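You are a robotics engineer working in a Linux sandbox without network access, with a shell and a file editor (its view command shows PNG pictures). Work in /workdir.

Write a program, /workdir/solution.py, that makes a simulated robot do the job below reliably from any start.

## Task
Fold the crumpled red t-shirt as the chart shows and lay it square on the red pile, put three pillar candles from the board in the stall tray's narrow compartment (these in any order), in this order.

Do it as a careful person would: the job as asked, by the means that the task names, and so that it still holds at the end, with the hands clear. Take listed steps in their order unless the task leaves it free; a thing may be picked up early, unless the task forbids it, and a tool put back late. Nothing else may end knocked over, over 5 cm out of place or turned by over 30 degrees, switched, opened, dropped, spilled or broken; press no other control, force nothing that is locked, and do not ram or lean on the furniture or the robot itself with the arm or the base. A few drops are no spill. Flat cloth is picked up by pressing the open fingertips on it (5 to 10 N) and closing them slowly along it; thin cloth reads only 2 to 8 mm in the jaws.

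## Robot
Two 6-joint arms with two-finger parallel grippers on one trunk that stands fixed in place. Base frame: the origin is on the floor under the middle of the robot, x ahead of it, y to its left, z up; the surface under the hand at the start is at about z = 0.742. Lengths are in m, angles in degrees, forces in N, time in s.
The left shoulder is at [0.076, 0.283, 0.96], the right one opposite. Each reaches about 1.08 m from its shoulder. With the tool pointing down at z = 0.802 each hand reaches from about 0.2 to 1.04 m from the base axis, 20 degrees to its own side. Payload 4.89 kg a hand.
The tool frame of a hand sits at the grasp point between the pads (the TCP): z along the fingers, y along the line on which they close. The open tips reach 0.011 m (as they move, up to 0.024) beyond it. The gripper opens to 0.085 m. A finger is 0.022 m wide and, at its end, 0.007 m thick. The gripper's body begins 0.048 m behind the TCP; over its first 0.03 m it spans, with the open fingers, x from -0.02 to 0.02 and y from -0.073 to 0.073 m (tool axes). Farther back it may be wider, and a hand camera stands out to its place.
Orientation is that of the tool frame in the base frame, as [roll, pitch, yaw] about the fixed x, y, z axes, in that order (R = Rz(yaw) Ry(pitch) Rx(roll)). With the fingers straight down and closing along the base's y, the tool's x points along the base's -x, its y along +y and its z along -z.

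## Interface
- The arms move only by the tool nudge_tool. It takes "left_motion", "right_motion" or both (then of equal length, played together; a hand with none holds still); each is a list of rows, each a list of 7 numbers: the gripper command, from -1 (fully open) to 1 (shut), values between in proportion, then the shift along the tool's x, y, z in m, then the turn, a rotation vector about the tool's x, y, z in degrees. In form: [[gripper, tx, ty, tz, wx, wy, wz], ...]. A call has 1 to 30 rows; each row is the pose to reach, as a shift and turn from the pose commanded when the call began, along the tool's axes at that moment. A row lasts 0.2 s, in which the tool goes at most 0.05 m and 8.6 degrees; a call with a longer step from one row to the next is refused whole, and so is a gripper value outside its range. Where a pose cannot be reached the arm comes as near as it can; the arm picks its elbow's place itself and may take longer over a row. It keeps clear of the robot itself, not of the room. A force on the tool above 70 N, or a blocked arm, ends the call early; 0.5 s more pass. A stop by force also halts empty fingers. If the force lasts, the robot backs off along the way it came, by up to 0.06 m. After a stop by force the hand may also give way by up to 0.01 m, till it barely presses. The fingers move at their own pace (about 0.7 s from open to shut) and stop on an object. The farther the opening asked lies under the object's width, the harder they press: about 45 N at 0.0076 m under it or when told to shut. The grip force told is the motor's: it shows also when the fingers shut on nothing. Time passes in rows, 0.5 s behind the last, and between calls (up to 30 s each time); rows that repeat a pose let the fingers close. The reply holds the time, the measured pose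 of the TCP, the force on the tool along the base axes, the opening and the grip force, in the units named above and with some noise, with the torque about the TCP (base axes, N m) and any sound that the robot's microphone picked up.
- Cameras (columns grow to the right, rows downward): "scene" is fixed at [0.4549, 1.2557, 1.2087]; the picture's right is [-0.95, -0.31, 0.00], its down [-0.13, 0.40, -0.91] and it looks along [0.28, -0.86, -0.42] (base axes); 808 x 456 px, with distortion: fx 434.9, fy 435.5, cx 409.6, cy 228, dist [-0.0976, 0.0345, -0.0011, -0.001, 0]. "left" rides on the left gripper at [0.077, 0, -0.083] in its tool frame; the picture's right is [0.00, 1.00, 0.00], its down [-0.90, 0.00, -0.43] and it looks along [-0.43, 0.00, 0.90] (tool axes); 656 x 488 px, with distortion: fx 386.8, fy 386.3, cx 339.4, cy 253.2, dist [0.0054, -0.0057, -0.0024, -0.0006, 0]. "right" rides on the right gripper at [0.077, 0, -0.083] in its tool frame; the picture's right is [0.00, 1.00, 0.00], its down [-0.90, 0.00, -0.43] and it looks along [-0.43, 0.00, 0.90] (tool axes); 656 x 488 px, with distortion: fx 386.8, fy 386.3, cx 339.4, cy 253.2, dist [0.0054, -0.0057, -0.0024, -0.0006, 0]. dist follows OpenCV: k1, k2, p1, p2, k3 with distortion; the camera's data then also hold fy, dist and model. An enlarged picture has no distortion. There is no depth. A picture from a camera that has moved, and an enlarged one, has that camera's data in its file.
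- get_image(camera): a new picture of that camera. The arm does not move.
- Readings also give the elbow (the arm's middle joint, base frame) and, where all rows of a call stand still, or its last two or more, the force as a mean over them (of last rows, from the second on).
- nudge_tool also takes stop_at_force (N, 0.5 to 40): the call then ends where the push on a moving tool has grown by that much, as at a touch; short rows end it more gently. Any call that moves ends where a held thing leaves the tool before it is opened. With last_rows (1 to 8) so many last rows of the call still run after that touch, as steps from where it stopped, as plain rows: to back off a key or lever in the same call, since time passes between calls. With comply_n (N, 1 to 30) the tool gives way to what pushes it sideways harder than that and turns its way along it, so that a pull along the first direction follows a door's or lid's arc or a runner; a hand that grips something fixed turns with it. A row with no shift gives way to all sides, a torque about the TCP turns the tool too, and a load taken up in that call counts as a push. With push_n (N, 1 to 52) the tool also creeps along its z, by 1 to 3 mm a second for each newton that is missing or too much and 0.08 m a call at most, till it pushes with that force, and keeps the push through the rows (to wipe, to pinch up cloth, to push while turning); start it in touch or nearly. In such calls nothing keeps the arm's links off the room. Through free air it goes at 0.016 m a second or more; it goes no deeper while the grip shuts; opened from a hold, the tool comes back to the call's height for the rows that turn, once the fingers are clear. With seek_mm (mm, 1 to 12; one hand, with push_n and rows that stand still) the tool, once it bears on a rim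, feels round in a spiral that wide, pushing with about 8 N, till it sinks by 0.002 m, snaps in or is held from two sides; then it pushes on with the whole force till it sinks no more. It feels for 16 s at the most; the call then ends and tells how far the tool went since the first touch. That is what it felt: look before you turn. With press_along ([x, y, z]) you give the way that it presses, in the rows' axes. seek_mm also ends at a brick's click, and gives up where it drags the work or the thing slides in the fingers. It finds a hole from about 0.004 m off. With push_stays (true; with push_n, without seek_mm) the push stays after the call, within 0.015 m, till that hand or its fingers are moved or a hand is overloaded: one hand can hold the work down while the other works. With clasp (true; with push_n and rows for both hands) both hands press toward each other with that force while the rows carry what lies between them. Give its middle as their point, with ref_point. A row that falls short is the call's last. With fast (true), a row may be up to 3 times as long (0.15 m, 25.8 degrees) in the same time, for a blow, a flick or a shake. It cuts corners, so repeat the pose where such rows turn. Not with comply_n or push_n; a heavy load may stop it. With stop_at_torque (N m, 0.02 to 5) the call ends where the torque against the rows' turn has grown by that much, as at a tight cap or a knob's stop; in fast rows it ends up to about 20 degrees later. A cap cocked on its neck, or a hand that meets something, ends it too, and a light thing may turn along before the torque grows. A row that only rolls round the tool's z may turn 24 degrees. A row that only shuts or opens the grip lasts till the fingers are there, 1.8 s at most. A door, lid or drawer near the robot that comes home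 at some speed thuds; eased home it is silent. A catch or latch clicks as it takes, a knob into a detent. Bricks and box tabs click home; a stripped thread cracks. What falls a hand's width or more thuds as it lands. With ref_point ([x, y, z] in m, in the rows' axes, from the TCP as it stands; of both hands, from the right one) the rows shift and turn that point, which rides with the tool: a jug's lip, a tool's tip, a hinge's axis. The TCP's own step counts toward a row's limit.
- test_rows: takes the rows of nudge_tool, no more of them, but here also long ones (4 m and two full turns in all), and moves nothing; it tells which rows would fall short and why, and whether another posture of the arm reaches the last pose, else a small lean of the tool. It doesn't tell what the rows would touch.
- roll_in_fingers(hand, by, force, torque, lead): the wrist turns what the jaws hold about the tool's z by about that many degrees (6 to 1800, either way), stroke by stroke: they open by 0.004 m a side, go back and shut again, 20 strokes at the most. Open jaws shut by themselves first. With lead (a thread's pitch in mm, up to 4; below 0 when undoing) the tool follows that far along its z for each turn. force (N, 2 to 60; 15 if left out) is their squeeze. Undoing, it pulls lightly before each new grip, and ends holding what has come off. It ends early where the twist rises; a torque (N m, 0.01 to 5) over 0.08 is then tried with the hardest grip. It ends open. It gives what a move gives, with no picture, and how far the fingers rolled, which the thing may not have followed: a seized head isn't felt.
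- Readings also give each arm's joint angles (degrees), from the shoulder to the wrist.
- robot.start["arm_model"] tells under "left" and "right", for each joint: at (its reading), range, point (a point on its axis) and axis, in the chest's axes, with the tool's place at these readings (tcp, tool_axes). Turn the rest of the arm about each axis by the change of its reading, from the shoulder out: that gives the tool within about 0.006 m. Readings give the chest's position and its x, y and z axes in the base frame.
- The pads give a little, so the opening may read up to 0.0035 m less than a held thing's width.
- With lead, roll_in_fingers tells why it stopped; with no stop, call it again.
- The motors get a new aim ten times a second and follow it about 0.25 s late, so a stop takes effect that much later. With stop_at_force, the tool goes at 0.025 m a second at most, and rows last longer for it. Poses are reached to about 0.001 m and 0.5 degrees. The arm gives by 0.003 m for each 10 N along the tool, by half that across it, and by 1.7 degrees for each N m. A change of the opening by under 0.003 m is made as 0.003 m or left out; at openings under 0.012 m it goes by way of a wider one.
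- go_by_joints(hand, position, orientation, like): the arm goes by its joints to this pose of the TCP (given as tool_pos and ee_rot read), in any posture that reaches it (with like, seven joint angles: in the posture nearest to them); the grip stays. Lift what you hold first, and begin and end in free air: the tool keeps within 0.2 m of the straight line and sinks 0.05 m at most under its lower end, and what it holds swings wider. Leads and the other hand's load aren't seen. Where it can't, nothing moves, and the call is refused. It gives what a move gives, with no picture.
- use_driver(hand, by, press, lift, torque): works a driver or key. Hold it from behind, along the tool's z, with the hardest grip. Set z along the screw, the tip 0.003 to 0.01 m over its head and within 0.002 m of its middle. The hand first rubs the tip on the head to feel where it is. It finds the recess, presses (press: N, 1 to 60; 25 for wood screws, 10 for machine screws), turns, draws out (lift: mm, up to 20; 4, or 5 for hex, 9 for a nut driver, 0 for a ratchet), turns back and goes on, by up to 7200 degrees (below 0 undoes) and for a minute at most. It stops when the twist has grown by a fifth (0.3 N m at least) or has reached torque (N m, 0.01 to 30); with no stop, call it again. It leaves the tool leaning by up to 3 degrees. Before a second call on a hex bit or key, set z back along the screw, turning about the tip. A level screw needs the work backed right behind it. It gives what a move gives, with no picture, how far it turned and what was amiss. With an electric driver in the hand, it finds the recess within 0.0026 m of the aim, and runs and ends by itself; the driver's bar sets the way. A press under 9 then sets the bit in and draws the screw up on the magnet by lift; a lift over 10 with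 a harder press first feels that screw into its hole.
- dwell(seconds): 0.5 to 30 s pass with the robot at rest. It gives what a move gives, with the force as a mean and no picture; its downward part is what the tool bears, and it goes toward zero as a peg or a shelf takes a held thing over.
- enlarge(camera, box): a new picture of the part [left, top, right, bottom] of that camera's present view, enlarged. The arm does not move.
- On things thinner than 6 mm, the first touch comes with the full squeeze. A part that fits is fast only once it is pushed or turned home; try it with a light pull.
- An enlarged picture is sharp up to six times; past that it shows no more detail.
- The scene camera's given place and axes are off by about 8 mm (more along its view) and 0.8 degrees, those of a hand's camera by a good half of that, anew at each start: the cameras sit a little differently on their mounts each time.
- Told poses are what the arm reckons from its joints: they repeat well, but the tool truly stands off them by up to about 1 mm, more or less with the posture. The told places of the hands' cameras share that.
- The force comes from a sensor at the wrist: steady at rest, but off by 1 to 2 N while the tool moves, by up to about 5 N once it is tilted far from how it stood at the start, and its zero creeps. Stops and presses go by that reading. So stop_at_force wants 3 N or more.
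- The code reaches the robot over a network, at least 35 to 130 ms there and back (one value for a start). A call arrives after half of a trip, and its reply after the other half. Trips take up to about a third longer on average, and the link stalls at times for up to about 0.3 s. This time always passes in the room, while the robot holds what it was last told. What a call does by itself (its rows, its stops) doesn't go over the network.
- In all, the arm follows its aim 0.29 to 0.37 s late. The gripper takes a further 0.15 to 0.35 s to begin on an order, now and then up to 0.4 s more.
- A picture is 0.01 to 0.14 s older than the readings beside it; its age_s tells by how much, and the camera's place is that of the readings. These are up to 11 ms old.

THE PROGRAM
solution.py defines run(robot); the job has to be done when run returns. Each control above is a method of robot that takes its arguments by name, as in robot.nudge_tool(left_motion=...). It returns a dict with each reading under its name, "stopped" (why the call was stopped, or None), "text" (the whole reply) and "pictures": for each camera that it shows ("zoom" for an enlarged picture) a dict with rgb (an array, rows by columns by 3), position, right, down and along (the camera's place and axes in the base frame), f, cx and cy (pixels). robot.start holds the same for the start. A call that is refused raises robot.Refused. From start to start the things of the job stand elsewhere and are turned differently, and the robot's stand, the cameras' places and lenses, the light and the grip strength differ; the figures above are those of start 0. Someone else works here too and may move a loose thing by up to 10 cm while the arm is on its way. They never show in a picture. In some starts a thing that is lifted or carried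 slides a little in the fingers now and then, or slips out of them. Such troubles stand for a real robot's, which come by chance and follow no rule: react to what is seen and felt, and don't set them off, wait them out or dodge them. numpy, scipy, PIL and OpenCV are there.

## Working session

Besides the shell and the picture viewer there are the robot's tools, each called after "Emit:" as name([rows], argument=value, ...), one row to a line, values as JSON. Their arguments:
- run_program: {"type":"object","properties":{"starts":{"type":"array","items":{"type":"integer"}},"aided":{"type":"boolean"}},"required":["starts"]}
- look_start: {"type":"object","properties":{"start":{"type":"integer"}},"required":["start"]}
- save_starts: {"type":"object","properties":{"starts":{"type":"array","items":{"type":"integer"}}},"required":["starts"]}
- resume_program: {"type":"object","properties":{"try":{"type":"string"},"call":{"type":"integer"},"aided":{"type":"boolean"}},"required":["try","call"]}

Start 0 reads:
time: 0.0
left_tool_pos: [0.5013, 0.3363, 1.0665]
left_ee_rot: [-180.0, 0.0, -179.9]
left_ft_force: [0.0, 0.0, 0.0]
left_wrist_torque: [0.0, 0.0, 0.0]
left_gripper_width: 0.0852
left_finger_force: 0.0
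left_joint angles: [-6.6, -7.6, 0.0, 108.3, 100.6, 90.0, -6.5]
left_elbow: [0.0048, 0.407, 1.3811]
right_tool_pos: [0.6086, -0.1139, 1.0699]
right_ee_rot: [180.0, 0.0, -180.0]
right_ft_force: [0.0, 0.0, 0.0]
right_wrist_torque: [0.0, 0.0, 0.0]
right_gripper_width: 0.0852
right_finger_force: 0.0
right_joint angles: [16.8, 17.2, 0.0, 80.7, 97.9, 90.0, 16.8]
right_elbow: [0.1778, -0.377, 1.3659]
chest position: [0.0002, -0.0001, 0.9599]
chest axes: [[1.0, 0.0002, 0.0], [-0.0002, 1.0, 0.0], [0.0, 0.0, 1.0]]
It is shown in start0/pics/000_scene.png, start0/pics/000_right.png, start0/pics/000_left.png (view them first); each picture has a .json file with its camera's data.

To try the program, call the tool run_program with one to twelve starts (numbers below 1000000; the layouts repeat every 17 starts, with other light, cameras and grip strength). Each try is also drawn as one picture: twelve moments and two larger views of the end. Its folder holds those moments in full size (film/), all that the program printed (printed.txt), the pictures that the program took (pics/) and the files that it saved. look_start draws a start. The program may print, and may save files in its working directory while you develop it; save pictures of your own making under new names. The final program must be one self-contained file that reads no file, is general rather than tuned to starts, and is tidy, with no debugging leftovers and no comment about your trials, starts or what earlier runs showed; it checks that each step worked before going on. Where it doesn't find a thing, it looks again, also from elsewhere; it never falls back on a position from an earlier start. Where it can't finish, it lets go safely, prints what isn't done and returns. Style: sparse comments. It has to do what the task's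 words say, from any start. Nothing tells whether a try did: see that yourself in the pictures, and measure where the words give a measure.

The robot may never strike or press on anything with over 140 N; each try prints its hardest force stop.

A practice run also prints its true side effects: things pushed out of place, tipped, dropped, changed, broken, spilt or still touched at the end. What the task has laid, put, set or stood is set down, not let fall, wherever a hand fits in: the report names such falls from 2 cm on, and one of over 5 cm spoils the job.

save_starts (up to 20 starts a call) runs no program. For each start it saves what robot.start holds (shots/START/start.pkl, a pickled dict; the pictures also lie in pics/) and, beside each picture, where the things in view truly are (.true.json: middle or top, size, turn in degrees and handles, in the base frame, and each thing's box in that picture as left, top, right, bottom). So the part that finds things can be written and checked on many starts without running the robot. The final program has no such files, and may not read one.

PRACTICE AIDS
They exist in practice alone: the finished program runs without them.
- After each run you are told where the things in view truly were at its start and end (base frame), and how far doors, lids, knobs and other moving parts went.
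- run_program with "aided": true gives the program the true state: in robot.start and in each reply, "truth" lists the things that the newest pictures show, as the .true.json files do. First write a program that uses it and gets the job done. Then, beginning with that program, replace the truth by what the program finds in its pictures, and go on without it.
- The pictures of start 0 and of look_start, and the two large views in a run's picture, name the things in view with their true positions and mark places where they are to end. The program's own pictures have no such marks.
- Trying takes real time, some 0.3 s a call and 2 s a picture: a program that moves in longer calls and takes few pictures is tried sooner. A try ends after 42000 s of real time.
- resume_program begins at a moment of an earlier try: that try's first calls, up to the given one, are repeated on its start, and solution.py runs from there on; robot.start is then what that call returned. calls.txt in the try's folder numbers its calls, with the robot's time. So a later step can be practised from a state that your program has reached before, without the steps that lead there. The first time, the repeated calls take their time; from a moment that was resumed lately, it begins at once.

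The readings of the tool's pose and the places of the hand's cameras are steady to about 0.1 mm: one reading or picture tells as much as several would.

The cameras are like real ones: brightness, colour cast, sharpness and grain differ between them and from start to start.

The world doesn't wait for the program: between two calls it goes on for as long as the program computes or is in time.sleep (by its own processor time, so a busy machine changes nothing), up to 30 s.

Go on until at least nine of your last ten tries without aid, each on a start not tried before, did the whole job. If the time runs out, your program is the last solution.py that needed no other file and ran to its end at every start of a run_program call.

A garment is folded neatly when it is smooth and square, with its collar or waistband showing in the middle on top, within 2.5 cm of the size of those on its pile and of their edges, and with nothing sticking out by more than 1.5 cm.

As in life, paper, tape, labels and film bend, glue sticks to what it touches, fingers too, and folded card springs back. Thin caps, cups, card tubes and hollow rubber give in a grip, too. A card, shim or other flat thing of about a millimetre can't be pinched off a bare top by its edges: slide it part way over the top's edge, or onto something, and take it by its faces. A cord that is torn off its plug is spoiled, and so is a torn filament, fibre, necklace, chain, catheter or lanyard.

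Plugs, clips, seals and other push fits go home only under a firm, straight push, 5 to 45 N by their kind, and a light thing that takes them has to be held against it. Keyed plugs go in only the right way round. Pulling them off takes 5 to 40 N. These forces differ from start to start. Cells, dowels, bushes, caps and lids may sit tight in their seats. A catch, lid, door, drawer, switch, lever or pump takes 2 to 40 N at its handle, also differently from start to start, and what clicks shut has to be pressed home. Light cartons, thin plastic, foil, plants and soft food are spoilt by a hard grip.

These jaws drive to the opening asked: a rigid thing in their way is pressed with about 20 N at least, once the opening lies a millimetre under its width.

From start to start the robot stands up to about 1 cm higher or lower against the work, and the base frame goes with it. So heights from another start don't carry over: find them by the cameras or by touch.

```bash
cd /workdir && ls -laR . | head -50 && cat start0/pics/*.json; nproc; python3 -c "import cv2, scipy, numpy; print(cv2.__version__, scipy.__version__, numpy.__version__)"; pip list 2>/dev/null
```

```text
.:
total 16
drwxr-xr-x  4 agent agent 4096 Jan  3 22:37 .
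drwxr-xr-x 22 root  root  4096 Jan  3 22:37 ..
drwxr-xr-x  2 agent agent 4096 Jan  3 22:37 pics
drwxr-xr-x  3 agent agent 4096 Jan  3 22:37 start0

./pics:
total 8
drwxr-xr-x 2 agent agent 4096 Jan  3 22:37 .
drwxr-xr-x 4 agent agent 4096 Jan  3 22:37 ..

./start0:
total 12
drwxr-xr-x 3 agent agent 4096 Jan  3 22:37 .
drwxr-xr-x 4 agent agent 4096 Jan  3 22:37 ..
drwxr-xr-x 2 agent agent 4096 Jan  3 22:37 pics

./start0/pics:
total 1348
drwxr-xr-x 2 agent agent   4096 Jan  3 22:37 .
drwxr-xr-x 3 agent agent   4096 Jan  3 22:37 ..
-rw-r--r-- 1 agent agent    276 Jan  1  1970 000_left.json
-rw-r--r-- 1 agent agent 418827 Jan  1  1970 000_left.png
-rw-r--r-- 1 agent agent    276 Jan  1  1970 000_right.json
-rw-r--r-- 1 agent agent 442740 Jan  1  1970 000_right.png
-rw-r--r-- 1 agent agent    278 Jan  1  1970 000_scene.json
-rw-r--r-- 1 agent agent 487929 Jan  1  1970 000_scene.png
{"position": [0.4245, 0.3357, 1.1498], "right": [-0.0002, 1.0, 0.0011], "down": [0.9033, -0.0003, 0.4289], "along": [0.4289, 0.0011, -0.9033], "f": 386.8, "cx": 339.4, "cy": 253.2, "fy": 386.3, "dist": [0.0054, -0.0057, -0.0024, -0.0006, 0], "model": "radial", "age_s": 0.102}{"position": [0.5305, -0.1145, 1.1537], "right": [0.0007, 1.0, 0.0004], "down": [0.9034, -0.0007, 0.4288], "along": [0.4288, 0.0001, -0.9034], "f": 386.8, "cx": 339.4, "cy": 253.2, "fy": 386.3, "dist": [0.0054, -0.0057, -0.0024, -0.0006, 0], "model": "radial", "age_s": 0.119}{"position": [0.4549, 1.2557, 1.2087], "right": [-0.9516, -0.3074, 0.0], "down": [-0.1287, 0.3984, -0.9081], "along": [0.2791, -0.8642, -0.4187], "f": 434.9, "cx": 409.6, "cy": 228.0, "fy": 435.5, "dist": [-0.0976, 0.0345, -0.0011, -0.001, 0], "model": "radial", "age_s": 0.137}2
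4.12.0 1.16.1 2.3.5
```

View /workdir/start0/pics/000_scene.png

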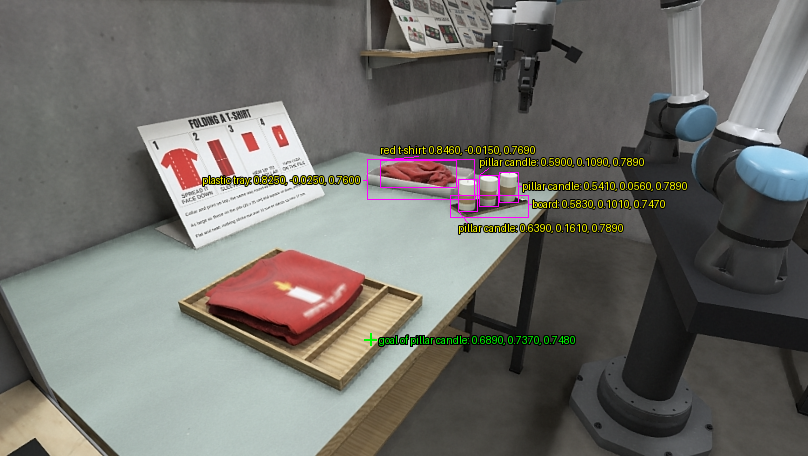

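View /workdir/start0/pics/000_right.png

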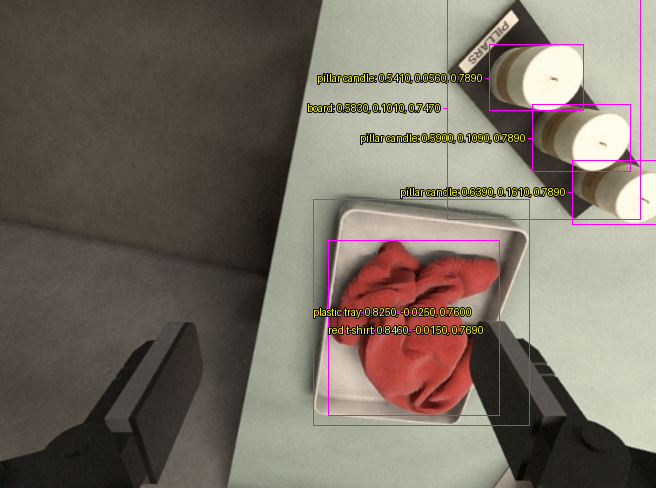

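View /workdir/start0/pics/000_left.png

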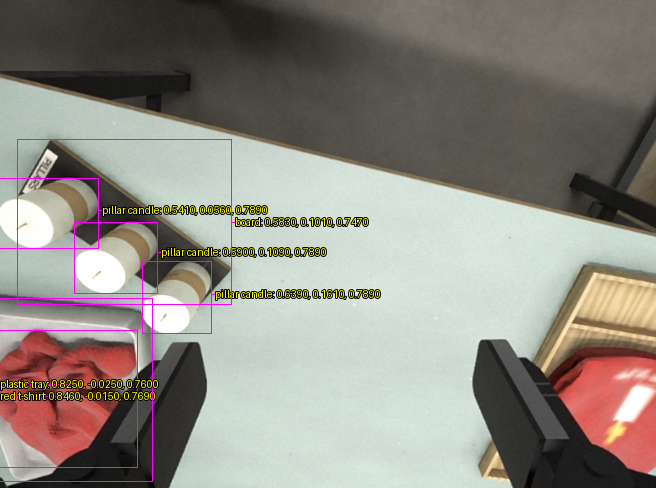

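Emit:
save_starts(starts=[0,1,2,3,4,5,6,7,8,9,10,11,12,13,14,15,16])

```text
shots/0: start.pkl, pics/000_scene.true.json, pics/000_right.true.json, pics/000_left.true.json
shots/1: start.pkl, pics/000_scene.true.json, pics/000_right.true.json, pics/000_left.true.json
shots/2: start.pkl, pics/000_scene.true.json, pics/000_right.true.json, pics/000_left.true.json
shots/3: start.pkl, pics/000_scene.true.json, pics/000_right.true.json, pics/000_left.true.json
shots/4: start.pkl, pics/000_scene.true.json, pics/000_right.true.json, pics/000_left.true.json
shots/5: start.pkl, pics/000_scene.true.json, pics/000_right.true.json, pics/000_left.true.json
shots/6: start.pkl, pics/000_scene.true.json, pics/000_right.true.json, pics/000_left.true.json
shots/7: start.pkl, pics/000_scene.true.json, pics/000_right.true.json, pics/000_left.true.json
shots/8: start.pkl, pics/000_scene.true.json, pics/000_right.true.json, pics/000_left.true.json
shots/9: start.pkl, pics/000_scene.true.json, pics/000_right.true.json, pics/000_left.true.json
shots/10: start.pkl, pics/000_scene.true.json, pics/000_right.true.json, pics/000_left.true.json
shots/11: start.pkl, pics/000_scene.true.json, pics/000_right.true.json, pics/000_left.true.json
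shots/12: start.pkl, pics/000_scene.true.json, pics/000_right.true.json, pics/000_left.true.json
shots/13: start.pkl, pics/000_scene.true.json, pics/000_right.true.json, pics/000_left.true.json
shots/14: start.pkl, pics/000_scene.true.json, pics/000_right.true.json, pics/000_left.true.json
shots/15: start.pkl, pics/000_scene.true.json, pics/000_right.true.json, pics/000_left.true.json
shots/16: start.pkl, pics/000_scene.true.json, pics/000_right.true.json, pics/000_left.true.json
```

```bash
cd /workdir && ls shots/0 shots/0/pics; cat shots/0/pics/000_scene.true.json; echo; python3 -c "
import pickle
d=pickle.load(open('shots/0/start.pkl','rb'))
for k,v in d.items():
    if k=='pictures':
        for c,p in v.items(): print(c,{a:(b if a!='rgb' else b.shape) for a,b in p.items()})
    else: print(k,repr(v))
"
python3 -c "
import cv2,numpy as np
ims=[cv2.imread(f'shots/{i}/pics/000_scene.png') for i in range(17)]
print([i.shape for i in ims])
ims=[cv2.resize(i,(808,456)) for i in ims]
for i,im in enumerate(ims): cv2.putText(im,str(i),(10,30),0,1,(0,255,255),2)
ims.append(ims[0]*0)
for k in range(3):
    s=ims[k*6:k*6+6]
    cv2.imwrite(f'/tmp/m{k}.png',np.vstack([np.hstack(s[j:j+2]) for j in (0,2,4)]))
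"; free -g; python3 -V; python3 -c "help('modules')" 2>/dev/null | tail -80; which gcc g++ cc clang
```

```text
shots/0:
pics
start.pkl

shots/0/pics:
000_left.json
000_left.png
000_left.true.json
000_right.json
000_right.png
000_right.true.json
000_scene.json
000_scene.png
000_scene.true.json
{"time_s": 0.0, "things": [{"name": "red t-shirt", "centre": [0.846, -0.015, 0.769], "corners": [[0.743, 0.079, 0.749], [0.716, -0.055, 0.759], [0.842, -0.12, 0.747], [0.94, 0.038, 0.759]], "top_z": 0.805, "own_corners": [[0.81, -0.088, 0.747], [0.754, 0.076, 0.748], [0.88, 0.046, 0.747], [0.856, -0.037, 0.747]], "lies_open": 0.19, "neck": [0.882, 0.048, 0.748], "box": [380, 160, 456, 187]}, {"name": "pillar candle", "centre": [0.541, 0.056, 0.789], "size": [0.047, 0.047, 0.075], "yaw": -43.0, "tilt": 0, "foot_top_z": [0.751, 0.826], "box": [499, 172, 518, 202]}, {"name": "stall tray's narrow compartment", "top": [0.689, 0.737, 0.748], "size": [0.232, 0.064], "yaw": -102.0}, {"name": "pillar candle", "centre": [0.59, 0.109, 0.789], "size": [0.047, 0.047, 0.075], "yaw": -43.0, "tilt": 0, "foot_top_z": [0.751, 0.826], "box": [479, 175, 498, 206]}, {"name": "pillar candle", "centre": [0.639, 0.161, 0.789], "size": [0.047, 0.047, 0.075], "yaw": -43.0, "tilt": 0, "foot_top_z": [0.751, 0.826], "box": [458, 179, 477, 211]}, {"name": "board", "centre": [0.583, 0.101, 0.747], "size": [0.08, 0.22, 0.009], "yaw": -43.0, "tilt": 0, "foot_top_z": [0.742, 0.751], "box": [450, 195, 528, 217]}, {"name": "plastic tray", "centre": [0.825, -0.025, 0.76], "size": [0.205, 0.3, 0.036], "yaw": -98.0, "tilt": 0, "foot_top_z": [0.742, 0.778], "box": [367, 159, 474, 199]}]}
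stopped None
text 'time: 0.0\nleft_tool_pos: [0.5013, 0.3363, 1.0665]\nleft_ee_rot: [-180.0, 0.0, -179.9]\nleft_ft_force: [0.0, 0.0, 0.0]\nleft_wrist_torque: [0.0, 0.0, 0.0]\nleft_gripper_width: 0.0852\nleft_finger_force: 0.0\nleft_joint angles: [-6.6, -7.6, 0.0, 108.3, 100.6, 90.0, -6.5]\nleft_elbow: [0.0048, 0.407, 1.3811]\nright_tool_pos: [0.6086, -0.1139, 1.0699]\nright_ee_rot: [180.0, 0.0, -180.0]\nright_ft_force: [0.0, 0.0, 0.0]\nright_wrist_torque: [0.0, 0.0, 0.0]\nright_gripper_width: 0.0852\nright_finger_force: 0.0\nright_joint angles: [16.8, 17.2, 0.0, 80.7, 97.9, 90.0, 16.8]\nright_elbow: [0.1778, -0.377, 1.3659]\nchest position: [0.0002, -0.0001, 0.9599]\nchest axes: [[1.0, 0.0002, 0.0], [-0.0002, 1.0, 0.0], [0.0, 0.0, 1.0]]'
time 0.0
left_tool_pos [0.5013, 0.3363, 1.0665]
left_ee_rot [-180.0, 0.0, -179.9]
left_ft_force [0.0, 0.0, 0.0]
left_wrist_torque [0.0, 0.0, 0.0]
left_gripper_width 0.0852
left_finger_force 0.0
left_joint angles [-6.6, -7.6, 0.0, 108.3, 100.6, 90.0, -6.5]
left_elbow [0.0048, 0.407, 1.3811]
right_tool_pos [0.6086, -0.1139, 1.0699]
right_ee_rot [180.0, 0.0, -180.0]
right_ft_force [0.0, 0.0, 0.0]
right_wrist_torque [0.0, 0.0, 0.0]
right_gripper_width 0.0852
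right_finger_force 0.0
right_joint angles [16.8, 17.2, 0.0, 80.7, 97.9, 90.0, 16.8]
right_elbow [0.1778, -0.377, 1.3659]
chest position [0.0002, -0.0001, 0.9599]
chest axes [[1.0, 0.0002, 0.0], [-0.0002, 1.0, 0.0], [0.0, 0.0, 1.0]]
scene {'position': array([0.4549, 1.2557, 1.2087]), 'right': array([-0.9516, -0.3074,  0.    ]), 'down': array([-0.1287,  0.3984, -0.9081]), 'along': array([ 0.2791, -0.8642, -0.4187]), 'f': 434.9, 'cx': 409.6, 'cy': 228.0, 'fy': 435.5, 'dist': array([-0.0976,  0.0345, -0.0011, -0.001 ,  0.    ]), 'model': 'radial', 'age_s': 0.137, 'rgb': (456, 808, 3)}
right {'position': array([ 0.5305, -0.1145,  1.1537]), 'right': array([7.e-04, 1.e+00, 4.e-04]), 'down': array([ 9.034e-01, -7.000e-04,  4.288e-01]), 'along': array([ 4.288e-01,  1.000e-04, -9.034e-01]), 'f': 386.8, 'cx': 339.4, 'cy': 253.2, 'fy': 386.3, 'dist': array([ 0.0054, -0.0057, -0.0024, -0.0006,  0.    ]), 'model': 'radial', 'age_s': 0.119, 'rgb': (488, 656, 3)}
left {'position': array([0.4245, 0.3357, 1.1498]), 'right': array([-2.0e-04,  1.0e+00,  1.1e-03]), 'down': array([ 9.033e-01, -3.000e-04,  4.289e-01]), 'along': array([ 0.4289,  0.0011, -0.9033]), 'f': 386.8, 'cx': 339.4, 'cy': 253.2, 'fy': 386.3, 'dist': array([ 0.0054, -0.0057, -0.0024, -0.0006,  0.    ]), 'model': 'radial', 'age_s': 0.102, 'rgb': (488, 656, 3)}
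arm_model {'left': {'at': [-6.58, -7.62, 0.0, 108.27, 100.65, 89.98, -6.54], 'range': [[-170.0, 170.0], [-95.0, 112.0], [0.0, 0.0], [2.0, 164.0], [-66.0, 273.0], [-170.0, 170.0], [-175.0, 175.0]], 'point': [[0.06, 0.42, 0.0], [0.0758, 0.2829, 0.0], [0.0758, 0.2829, 0.0], [0.0049, 0.4066, 0.4213], [0.3876, 0.4508, 0.3488], [0.4021, 0.3246, 0.3488], [0.5014, 0.336, 0.2487]], 'axis': [[0.0, 0.0, -1.0], [-0.1147, 0.9934, 0.0], [0.0, 0.0, 0.0], [-0.1147, 0.9934, 0.0], [0.1147, -0.9934, 0.0], [0.9934, 0.1147, -0.0002], [0.0001, 0.0004, 1.0]], 'slides': [False, False, False, False, False, False, False], 'tcp': [0.5014, 0.336, 0.1067], 'tool_axes': [[-1.0, -0.0007, 0.0001], [-0.0007, 1.0, -0.0004], [-0.0001, -0.0004, -1.0]]}, 'right': {'at': [16.85, 17.19, 0.0, 80.73, 97.88, 90.03, 16.85], 'range': [[-170.0, 170.0], [-95.0, 112.0], [0.0, 0.0], [2.0, 164.0], [-66.0, 273.0], [-170.0, 170.0], [-175.0, 175.0]], 'point': [[0.06, -0.42, 0.0], [0.02, -0.2879, 0.0], [0.02, -0.2879, 0.0], [0.1782, -0.3769, 0.406], [0.5498, -0.2644, 0.352], [0.513, -0.1428, 0.352], [0.6087, -0.1139, 0.2519]], 'axis': [[0.0, 0.0, 1.0], [-0.2898, 0.9571, 0.0], [0.0, 0.0, 0.0], [-0.2898, 0.9571, 0.0], [0.2898, -0.9571, 0.0], [-0.9571, -0.2898, 0.0006], [-0.0005, -0.0006, -1.0]], 'slides': [False, False, False, False, False, False, False], 'tcp': [0.6086, -0.114, 0.1099], 'tool_axes': [[-1.0, 0.0001, 0.0005], [0.0001, 1.0, -0.0006], [-0.0005, -0.0006, -1.0]]}}
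[(456, 808, 3), (456, 808, 3), (456, 808, 3), (456, 808, 3), (456, 808, 3), (456, 808, 3), (456, 808, 3), (456, 808, 3), (456, 808, 3), (456, 808, 3), (456, 808, 3), (456, 808, 3), (456, 808, 3), (456, 808, 3), (456, 808, 3), (456, 808, 3), (456, 808, 3)]
               total        used        free      shared  buff/cache   available
Mem:               3           0           3           0           0           3
Swap:              0           0           0
Python 3.13.15
__future__          _string             fileinput           resource
__hello__           _strptime           fnmatch             rlcompleter
__phello__          _struct             fractions           robot_link
_abc                _suggestions        fsspec              runpy
_aix_support        _symtable           ftplib              sched
_android_support    _sysconfig          functools           scipy
_apple_support      _sysconfigdata__linux_x86_64-linux-gnu gc                  secrets
_ast                _testbuffer         genericpath         select
_asyncio            _testcapi           getopt              selectors
_bisect             _testclinic         getpass             shelve
_blake2             _testclinic_limited gettext             shlex
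_bz2                _testexternalinspection glfw                shutil
_codecs             _testimportmultiple glob                signal
_codecs_cn          _testinternalcapi   graphlib            site
_codecs_hk          _testlimitedcapi    grp                 smtplib
_codecs_iso2022     _testmultiphase     gzip                socket
_codecs_jp          _testsinglephase    hashlib             socketserver
_codecs_kr          _thread             heapq               sqlite3
_codecs_tw          _threading_local    hmac                sre_compile
_collections        _tokenize           html                sre_constants
_collections_abc    _tracemalloc        http                sre_parse
_colorize           _typing             idlelib             ssl
_compat_pickle      _uuid               imaplib             stat
_compression        _warnings           importlib           statistics
_contextvars        _weakref            importlib_resources string
_csv                _weakrefset         inspect             stringprep
_ctypes             _xxtestfuzz         io                  struct
_ctypes_test        _zoneinfo           ipaddress           subprocess
_curses             abc                 itertools           symtable
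_curses_panel       absl                json                sys
_datetime           antigravity         keyword             sysconfig
_dbm                argparse            linecache           syslog
_decimal            array               locale              tabnanny
_elementtree        ast                 logging             tarfile
_functools          asyncio             lzma                tempfile
_gdbm               atexit              mailbox             termios
_hashlib            base64              marshal             test
_heapq              bdb                 math                textwrap
_imp                binascii            mimetypes           this
_interpchannels     bisect              mmap                threading
_interpqueues       builtins            modulefinder        time
_interpreters       bz2                 mujoco              timeit
_io                 cProfile            multiprocessing     tkinter
_ios_support        calendar            netrc               token
_json               cmath               ntpath              tokenize
_locale             cmd                 nturl2path          tomllib
_lsprof             code                numbers             trace
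_lzma               codecs              numpy               traceback
_markupbase         codeop              opcode              tracemalloc
_md5                collections         operator            tty
_multibytecodec     colorsys            optparse            turtle
_multiprocessing    compileall          os                  turtledemo
_opcode             concurrent          pathlib             types
_opcode_metadata    configparser        pdb                 typing
_operator           contextlib          pickle              typing_extensions
_osx_support        contextvars         pickletools         unicodedata
_pickle             copy                pkgutil             unittest
_posixshmem         copyreg             platform            urllib
_posixsubprocess    csv                 plistlib            uuid
_py_abc             ctypes              poplib              venv
_pydatetime         curses              posix               warnings
_pydecimal          cv2                 posixpath           wave
_pyio               dataclasses         pprint              weakref
_pylong             datetime            profile             webbrowser
_pyrepl             dbm                 pstats              wsgiref
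_queue              decimal             pty                 xml
_random             difflib             pwd                 xmlrpc
_sha1               dis                 py_compile          xxlimited
_sha2               doctest             pyclbr              xxlimited_35
_sha3               email               pydoc               xxsubtype
_signal             encodings           pydoc_data          zipapp
_sitebuiltins       ensurepip           pyexpat             zipfile
_socket             enum                queue               zipimport
_sqlite3            errno               quopri              zipp
_sre                etils               random              zlib
_ssl                faulthandler        re                  zoneinfo

Enter any module name to get more help.  Or, type "modules spam" to search
for modules whose name or summary contain the string "spam".
which: no gcc in (/usr/local/sbin:/usr/local/bin:/usr/sbin:/usr/bin:/sbin:/bin)
which: no g++ in (/usr/local/sbin:/usr/local/bin:/usr/sbin:/usr/bin:/sbin:/bin)
which: no cc in (/usr/local/sbin:/usr/local/bin:/usr/sbin:/usr/bin:/sbin:/bin)
which: no clang in (/usr/local/sbin:/usr/local/bin:/usr/sbin:/usr/bin:/sbin:/bin)
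```

View /tmp/m0.png

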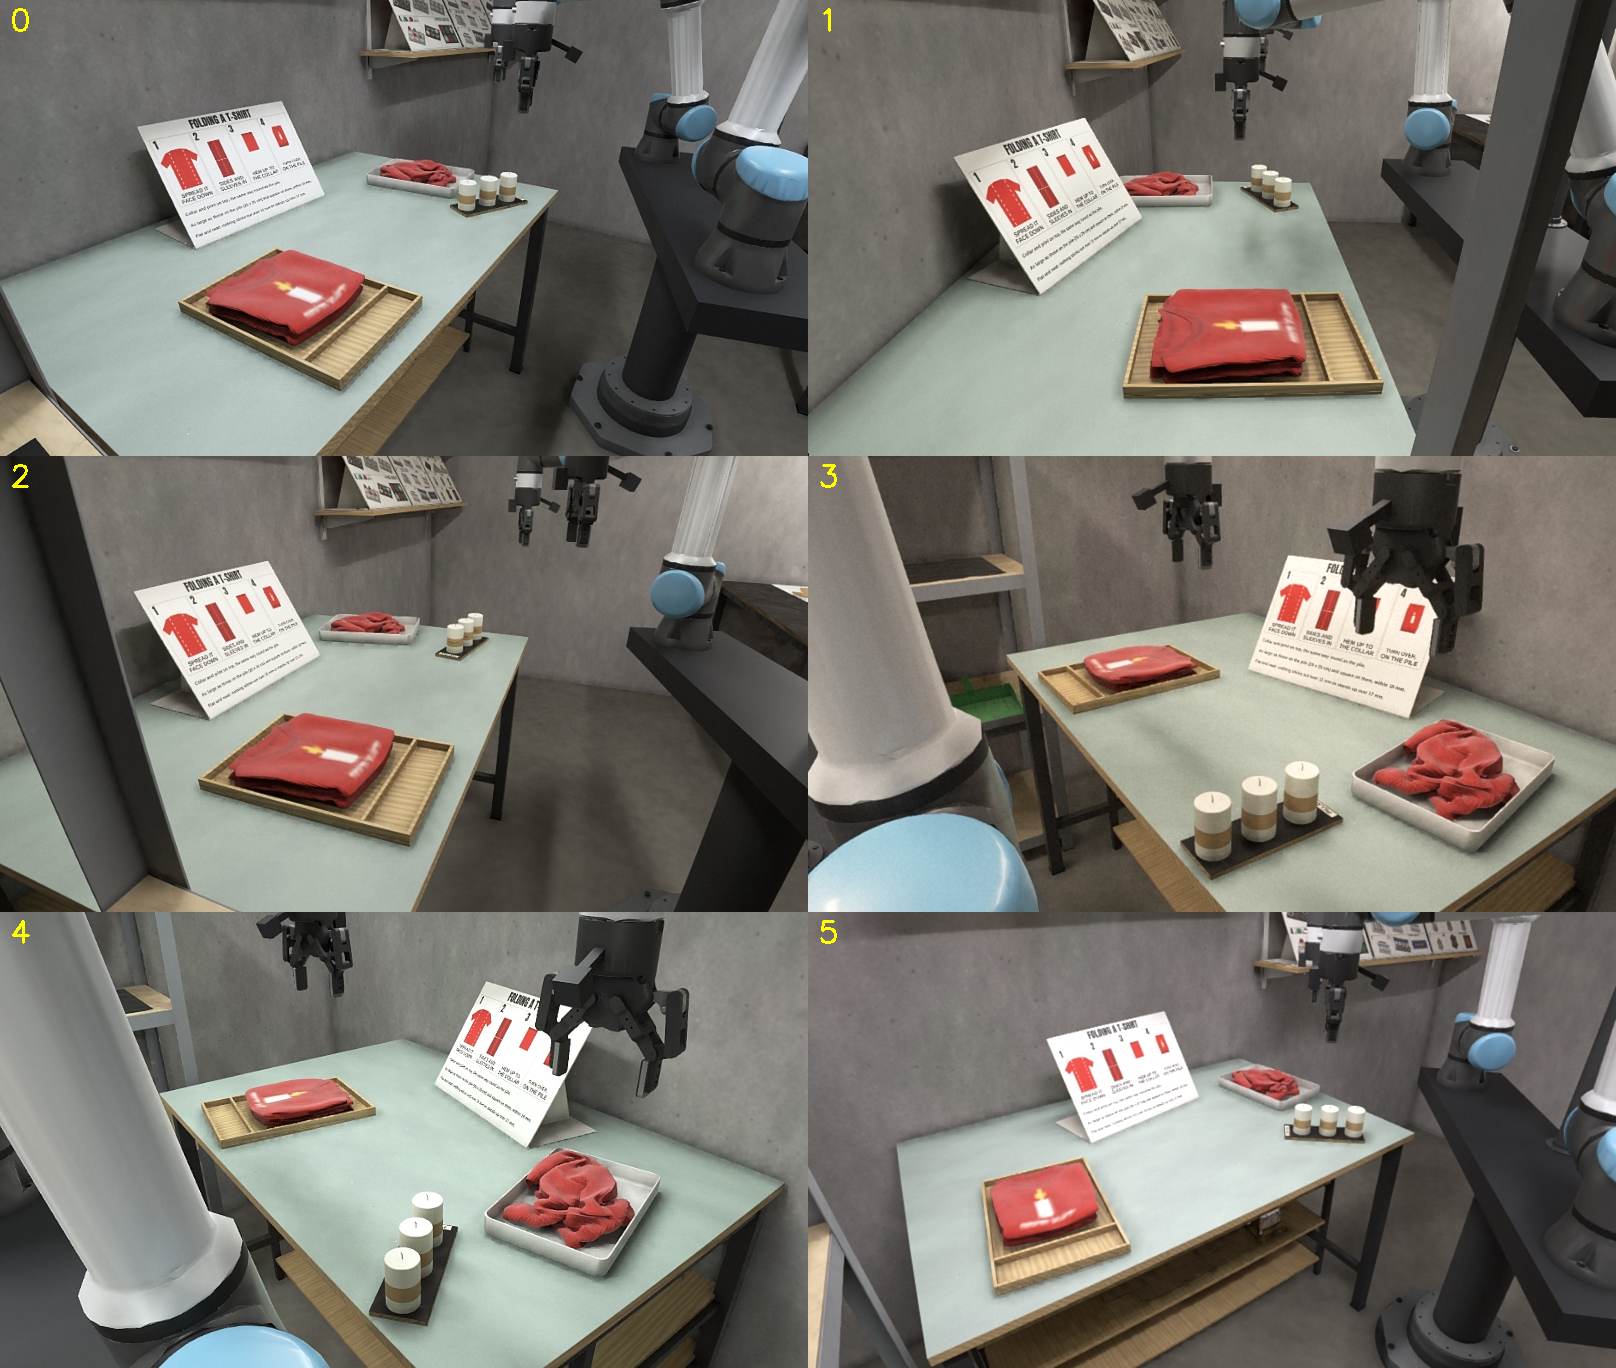

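View /tmp/m1.png

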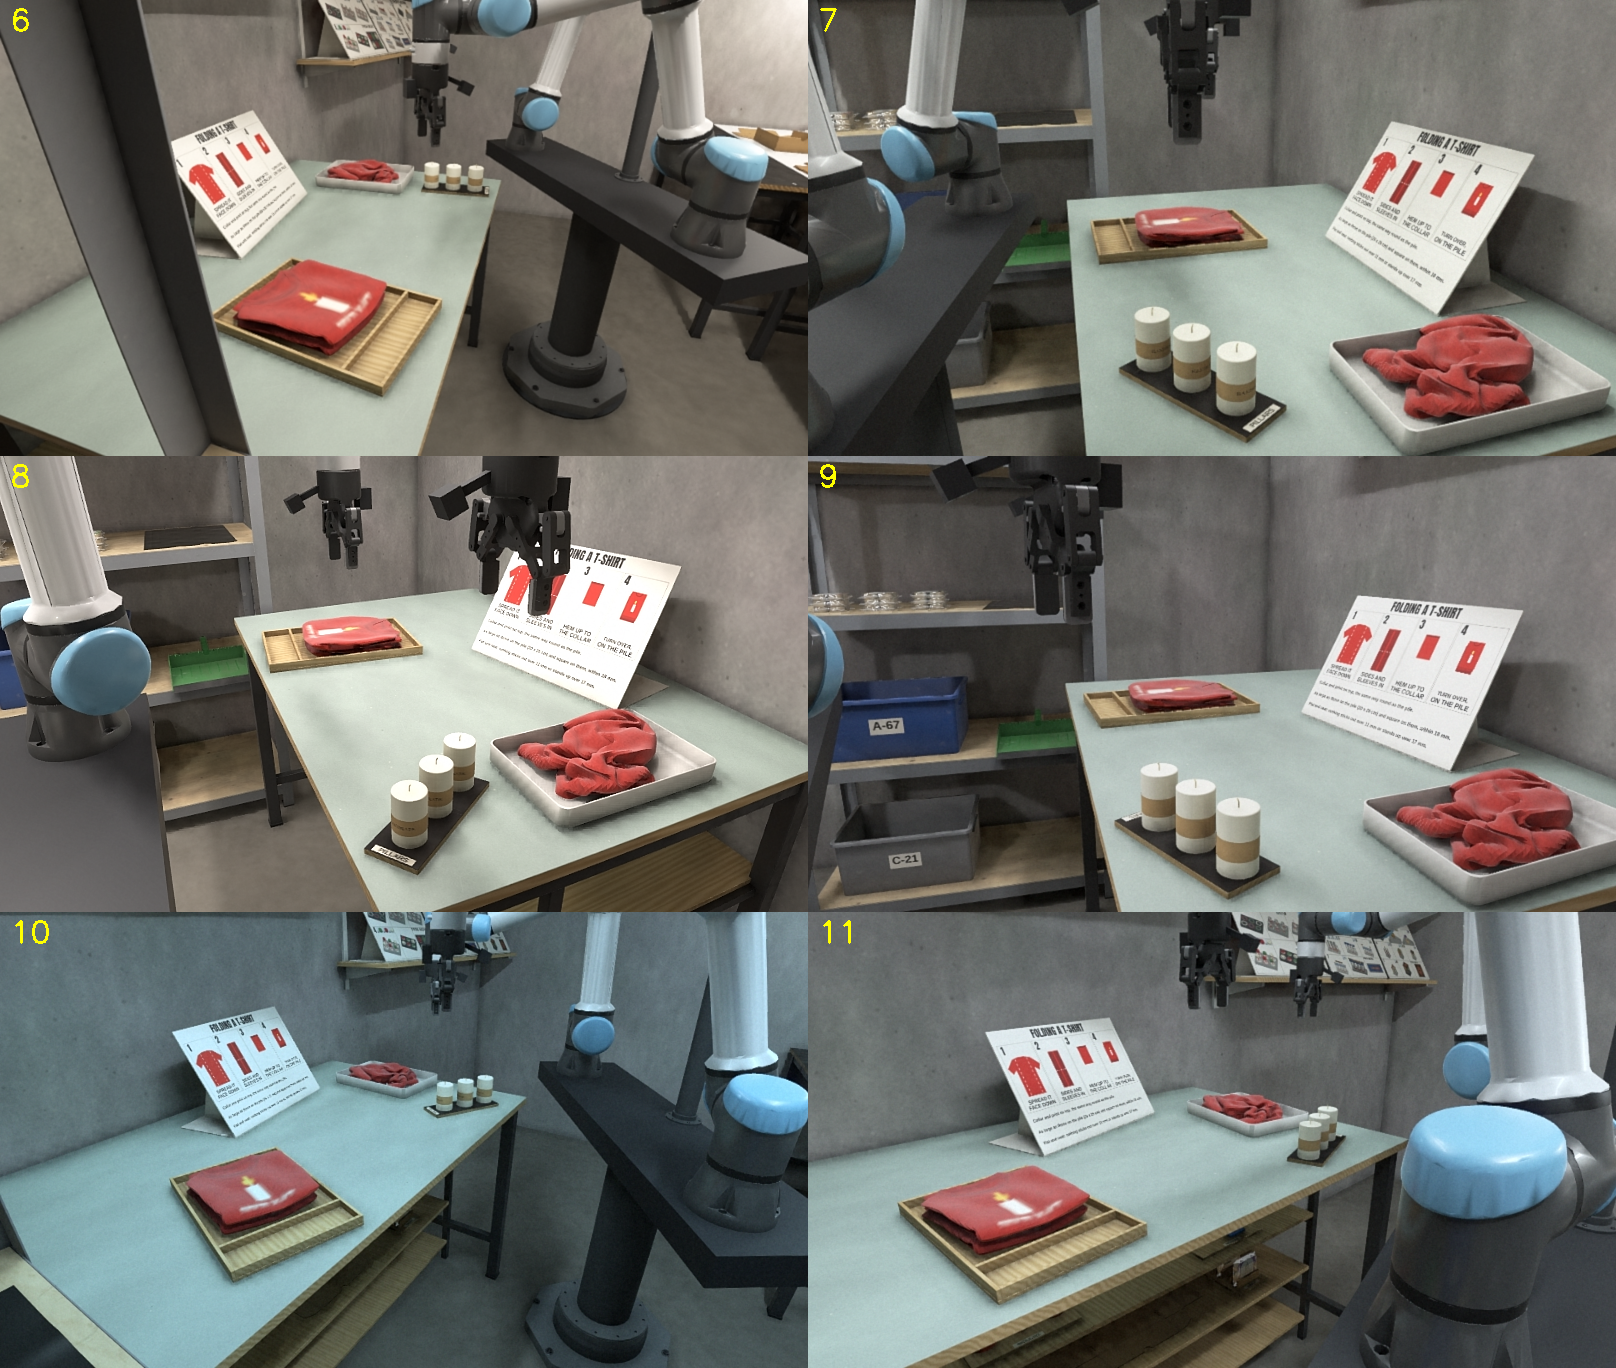

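View /tmp/m2.png

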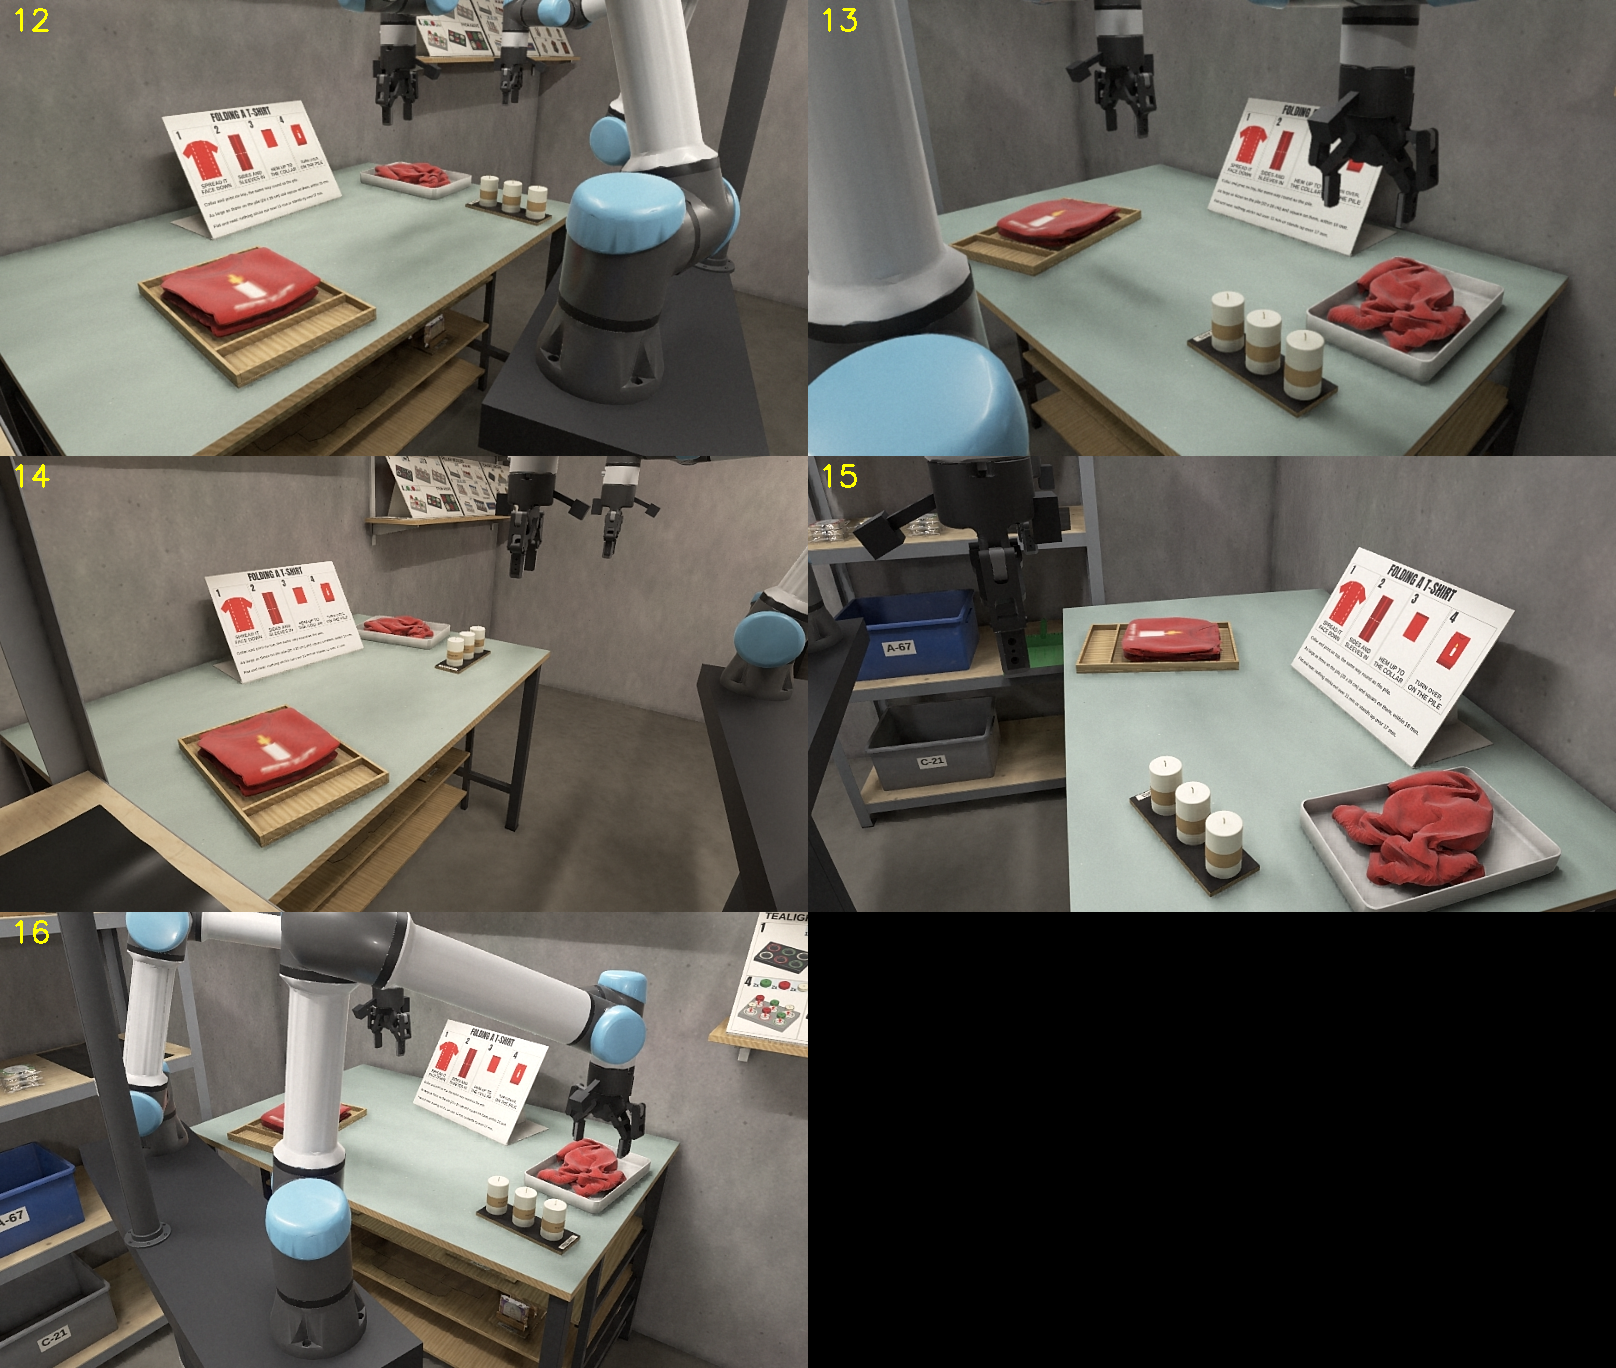

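```bash
cd /workdir && python3 -c "
import json,pickle,numpy as np
np.set_printoptions(precision=3,suppress=True,linewidth=200)
for i in range(17):
    th={}
    c=[]
    for cam in ['scene','left','right']:
        for t in json.load(open(f'shots/{i}/pics/000_{cam}.true.json'))['things']:
            if t['name']=='pillar candle':
                if t['centre'] not in c: c.append(t['centre'])
            th[t['name']]=t
    d=pickle.load(open(f'shots/{i}/start.pkl','rb'))
    print('---',i,list(th), d['left_tool_pos'],d['left_ee_rot'],d['right_tool_pos'],d['right_ee_rot'],d['pictures']['scene']['position'])
    tr=th['plastic tray']; s=th['red t-shirt']
    a=np.radians(tr['yaw']); R=np.array([[np.cos(a),-np.sin(a),0],[np.sin(a),np.cos(a),0],[0,0,1]])
    print(' tray',tr['centre'],tr['yaw'],tr['foot_top_z'],'own',((np.array(s['own_corners'])-tr['centre'])@R)[:,:2].ravel(),'neck',(np.array(s['neck'])-tr['centre'])@R,s['lies_open'])
    k=th.get('stall tray\'s narrow compartment'); print(' comp',k and (k['top'],k['size'],k['yaw']),' board',th['board']['centre'],th['board']['yaw'],th['pillar candle']['size'],len(c))
"
python3 -c "
import cv2,numpy as np
for k,rng in enumerate([range(0,6),range(6,12),range(12,17)]):
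    rows=[]
    ims=[]
    for i in rng:
        for c in ['right','left']:
            im=cv2.imread(f'shots/{i}/pics/000_{c}.png'); im=cv2.resize(im,(492,366),interpolation=cv2.INTER_AREA); cv2.putText(im,str(i)+c,(10,30),0,1,(0,255,255),2); ims.append(im)
    while len(ims)<12: ims.append(ims[0]*0)
    cv2.imwrite(f'/tmp/h{k}.png',np.vstack([np.hstack(ims[j:j+4]) for j in (0,4,8)]))
"
```

```text
--- 0 ['red t-shirt', 'pillar candle', "stall tray's narrow compartment", 'board', 'plastic tray'] [0.5013, 0.3363, 1.0665] [-180.0, 0.0, -179.9] [0.6086, -0.1139, 1.0699] [180.0, 0.0, -180.0] [0.455 1.256 1.209]
 tray [0.825, -0.025, 0.76] -98.0 [0.742, 0.778] own [ 0.064 -0.006 -0.09  -0.084 -0.078  0.045  0.008  0.032] neck [-0.08   0.046 -0.012] 0.19
 comp ([0.689, 0.737, 0.748], [0.232, 0.064], -102.0)  board [0.583, 0.101, 0.747] -43.0 [0.047, 0.047, 0.075] 3
--- 1 ['red t-shirt', 'pillar candle', "stall tray's narrow compartment", 'board', 'folded red t-shirt', 'folding chart'] [0.646, 0.0282, 1.003] [-180.0, 0.0, 180.0] [0.5921, -0.5341, 1.0957] [-180.0, 0.0, 180.0] [0.626 1.009 1.195]Traceback (most recent call last):
  File "<string>", line 14, in <module>
    tr=th['plastic tray']; s=th['red t-shirt']
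       ~~^^^^^^^^^^^^^^^^
KeyError: 'plastic tray'
```

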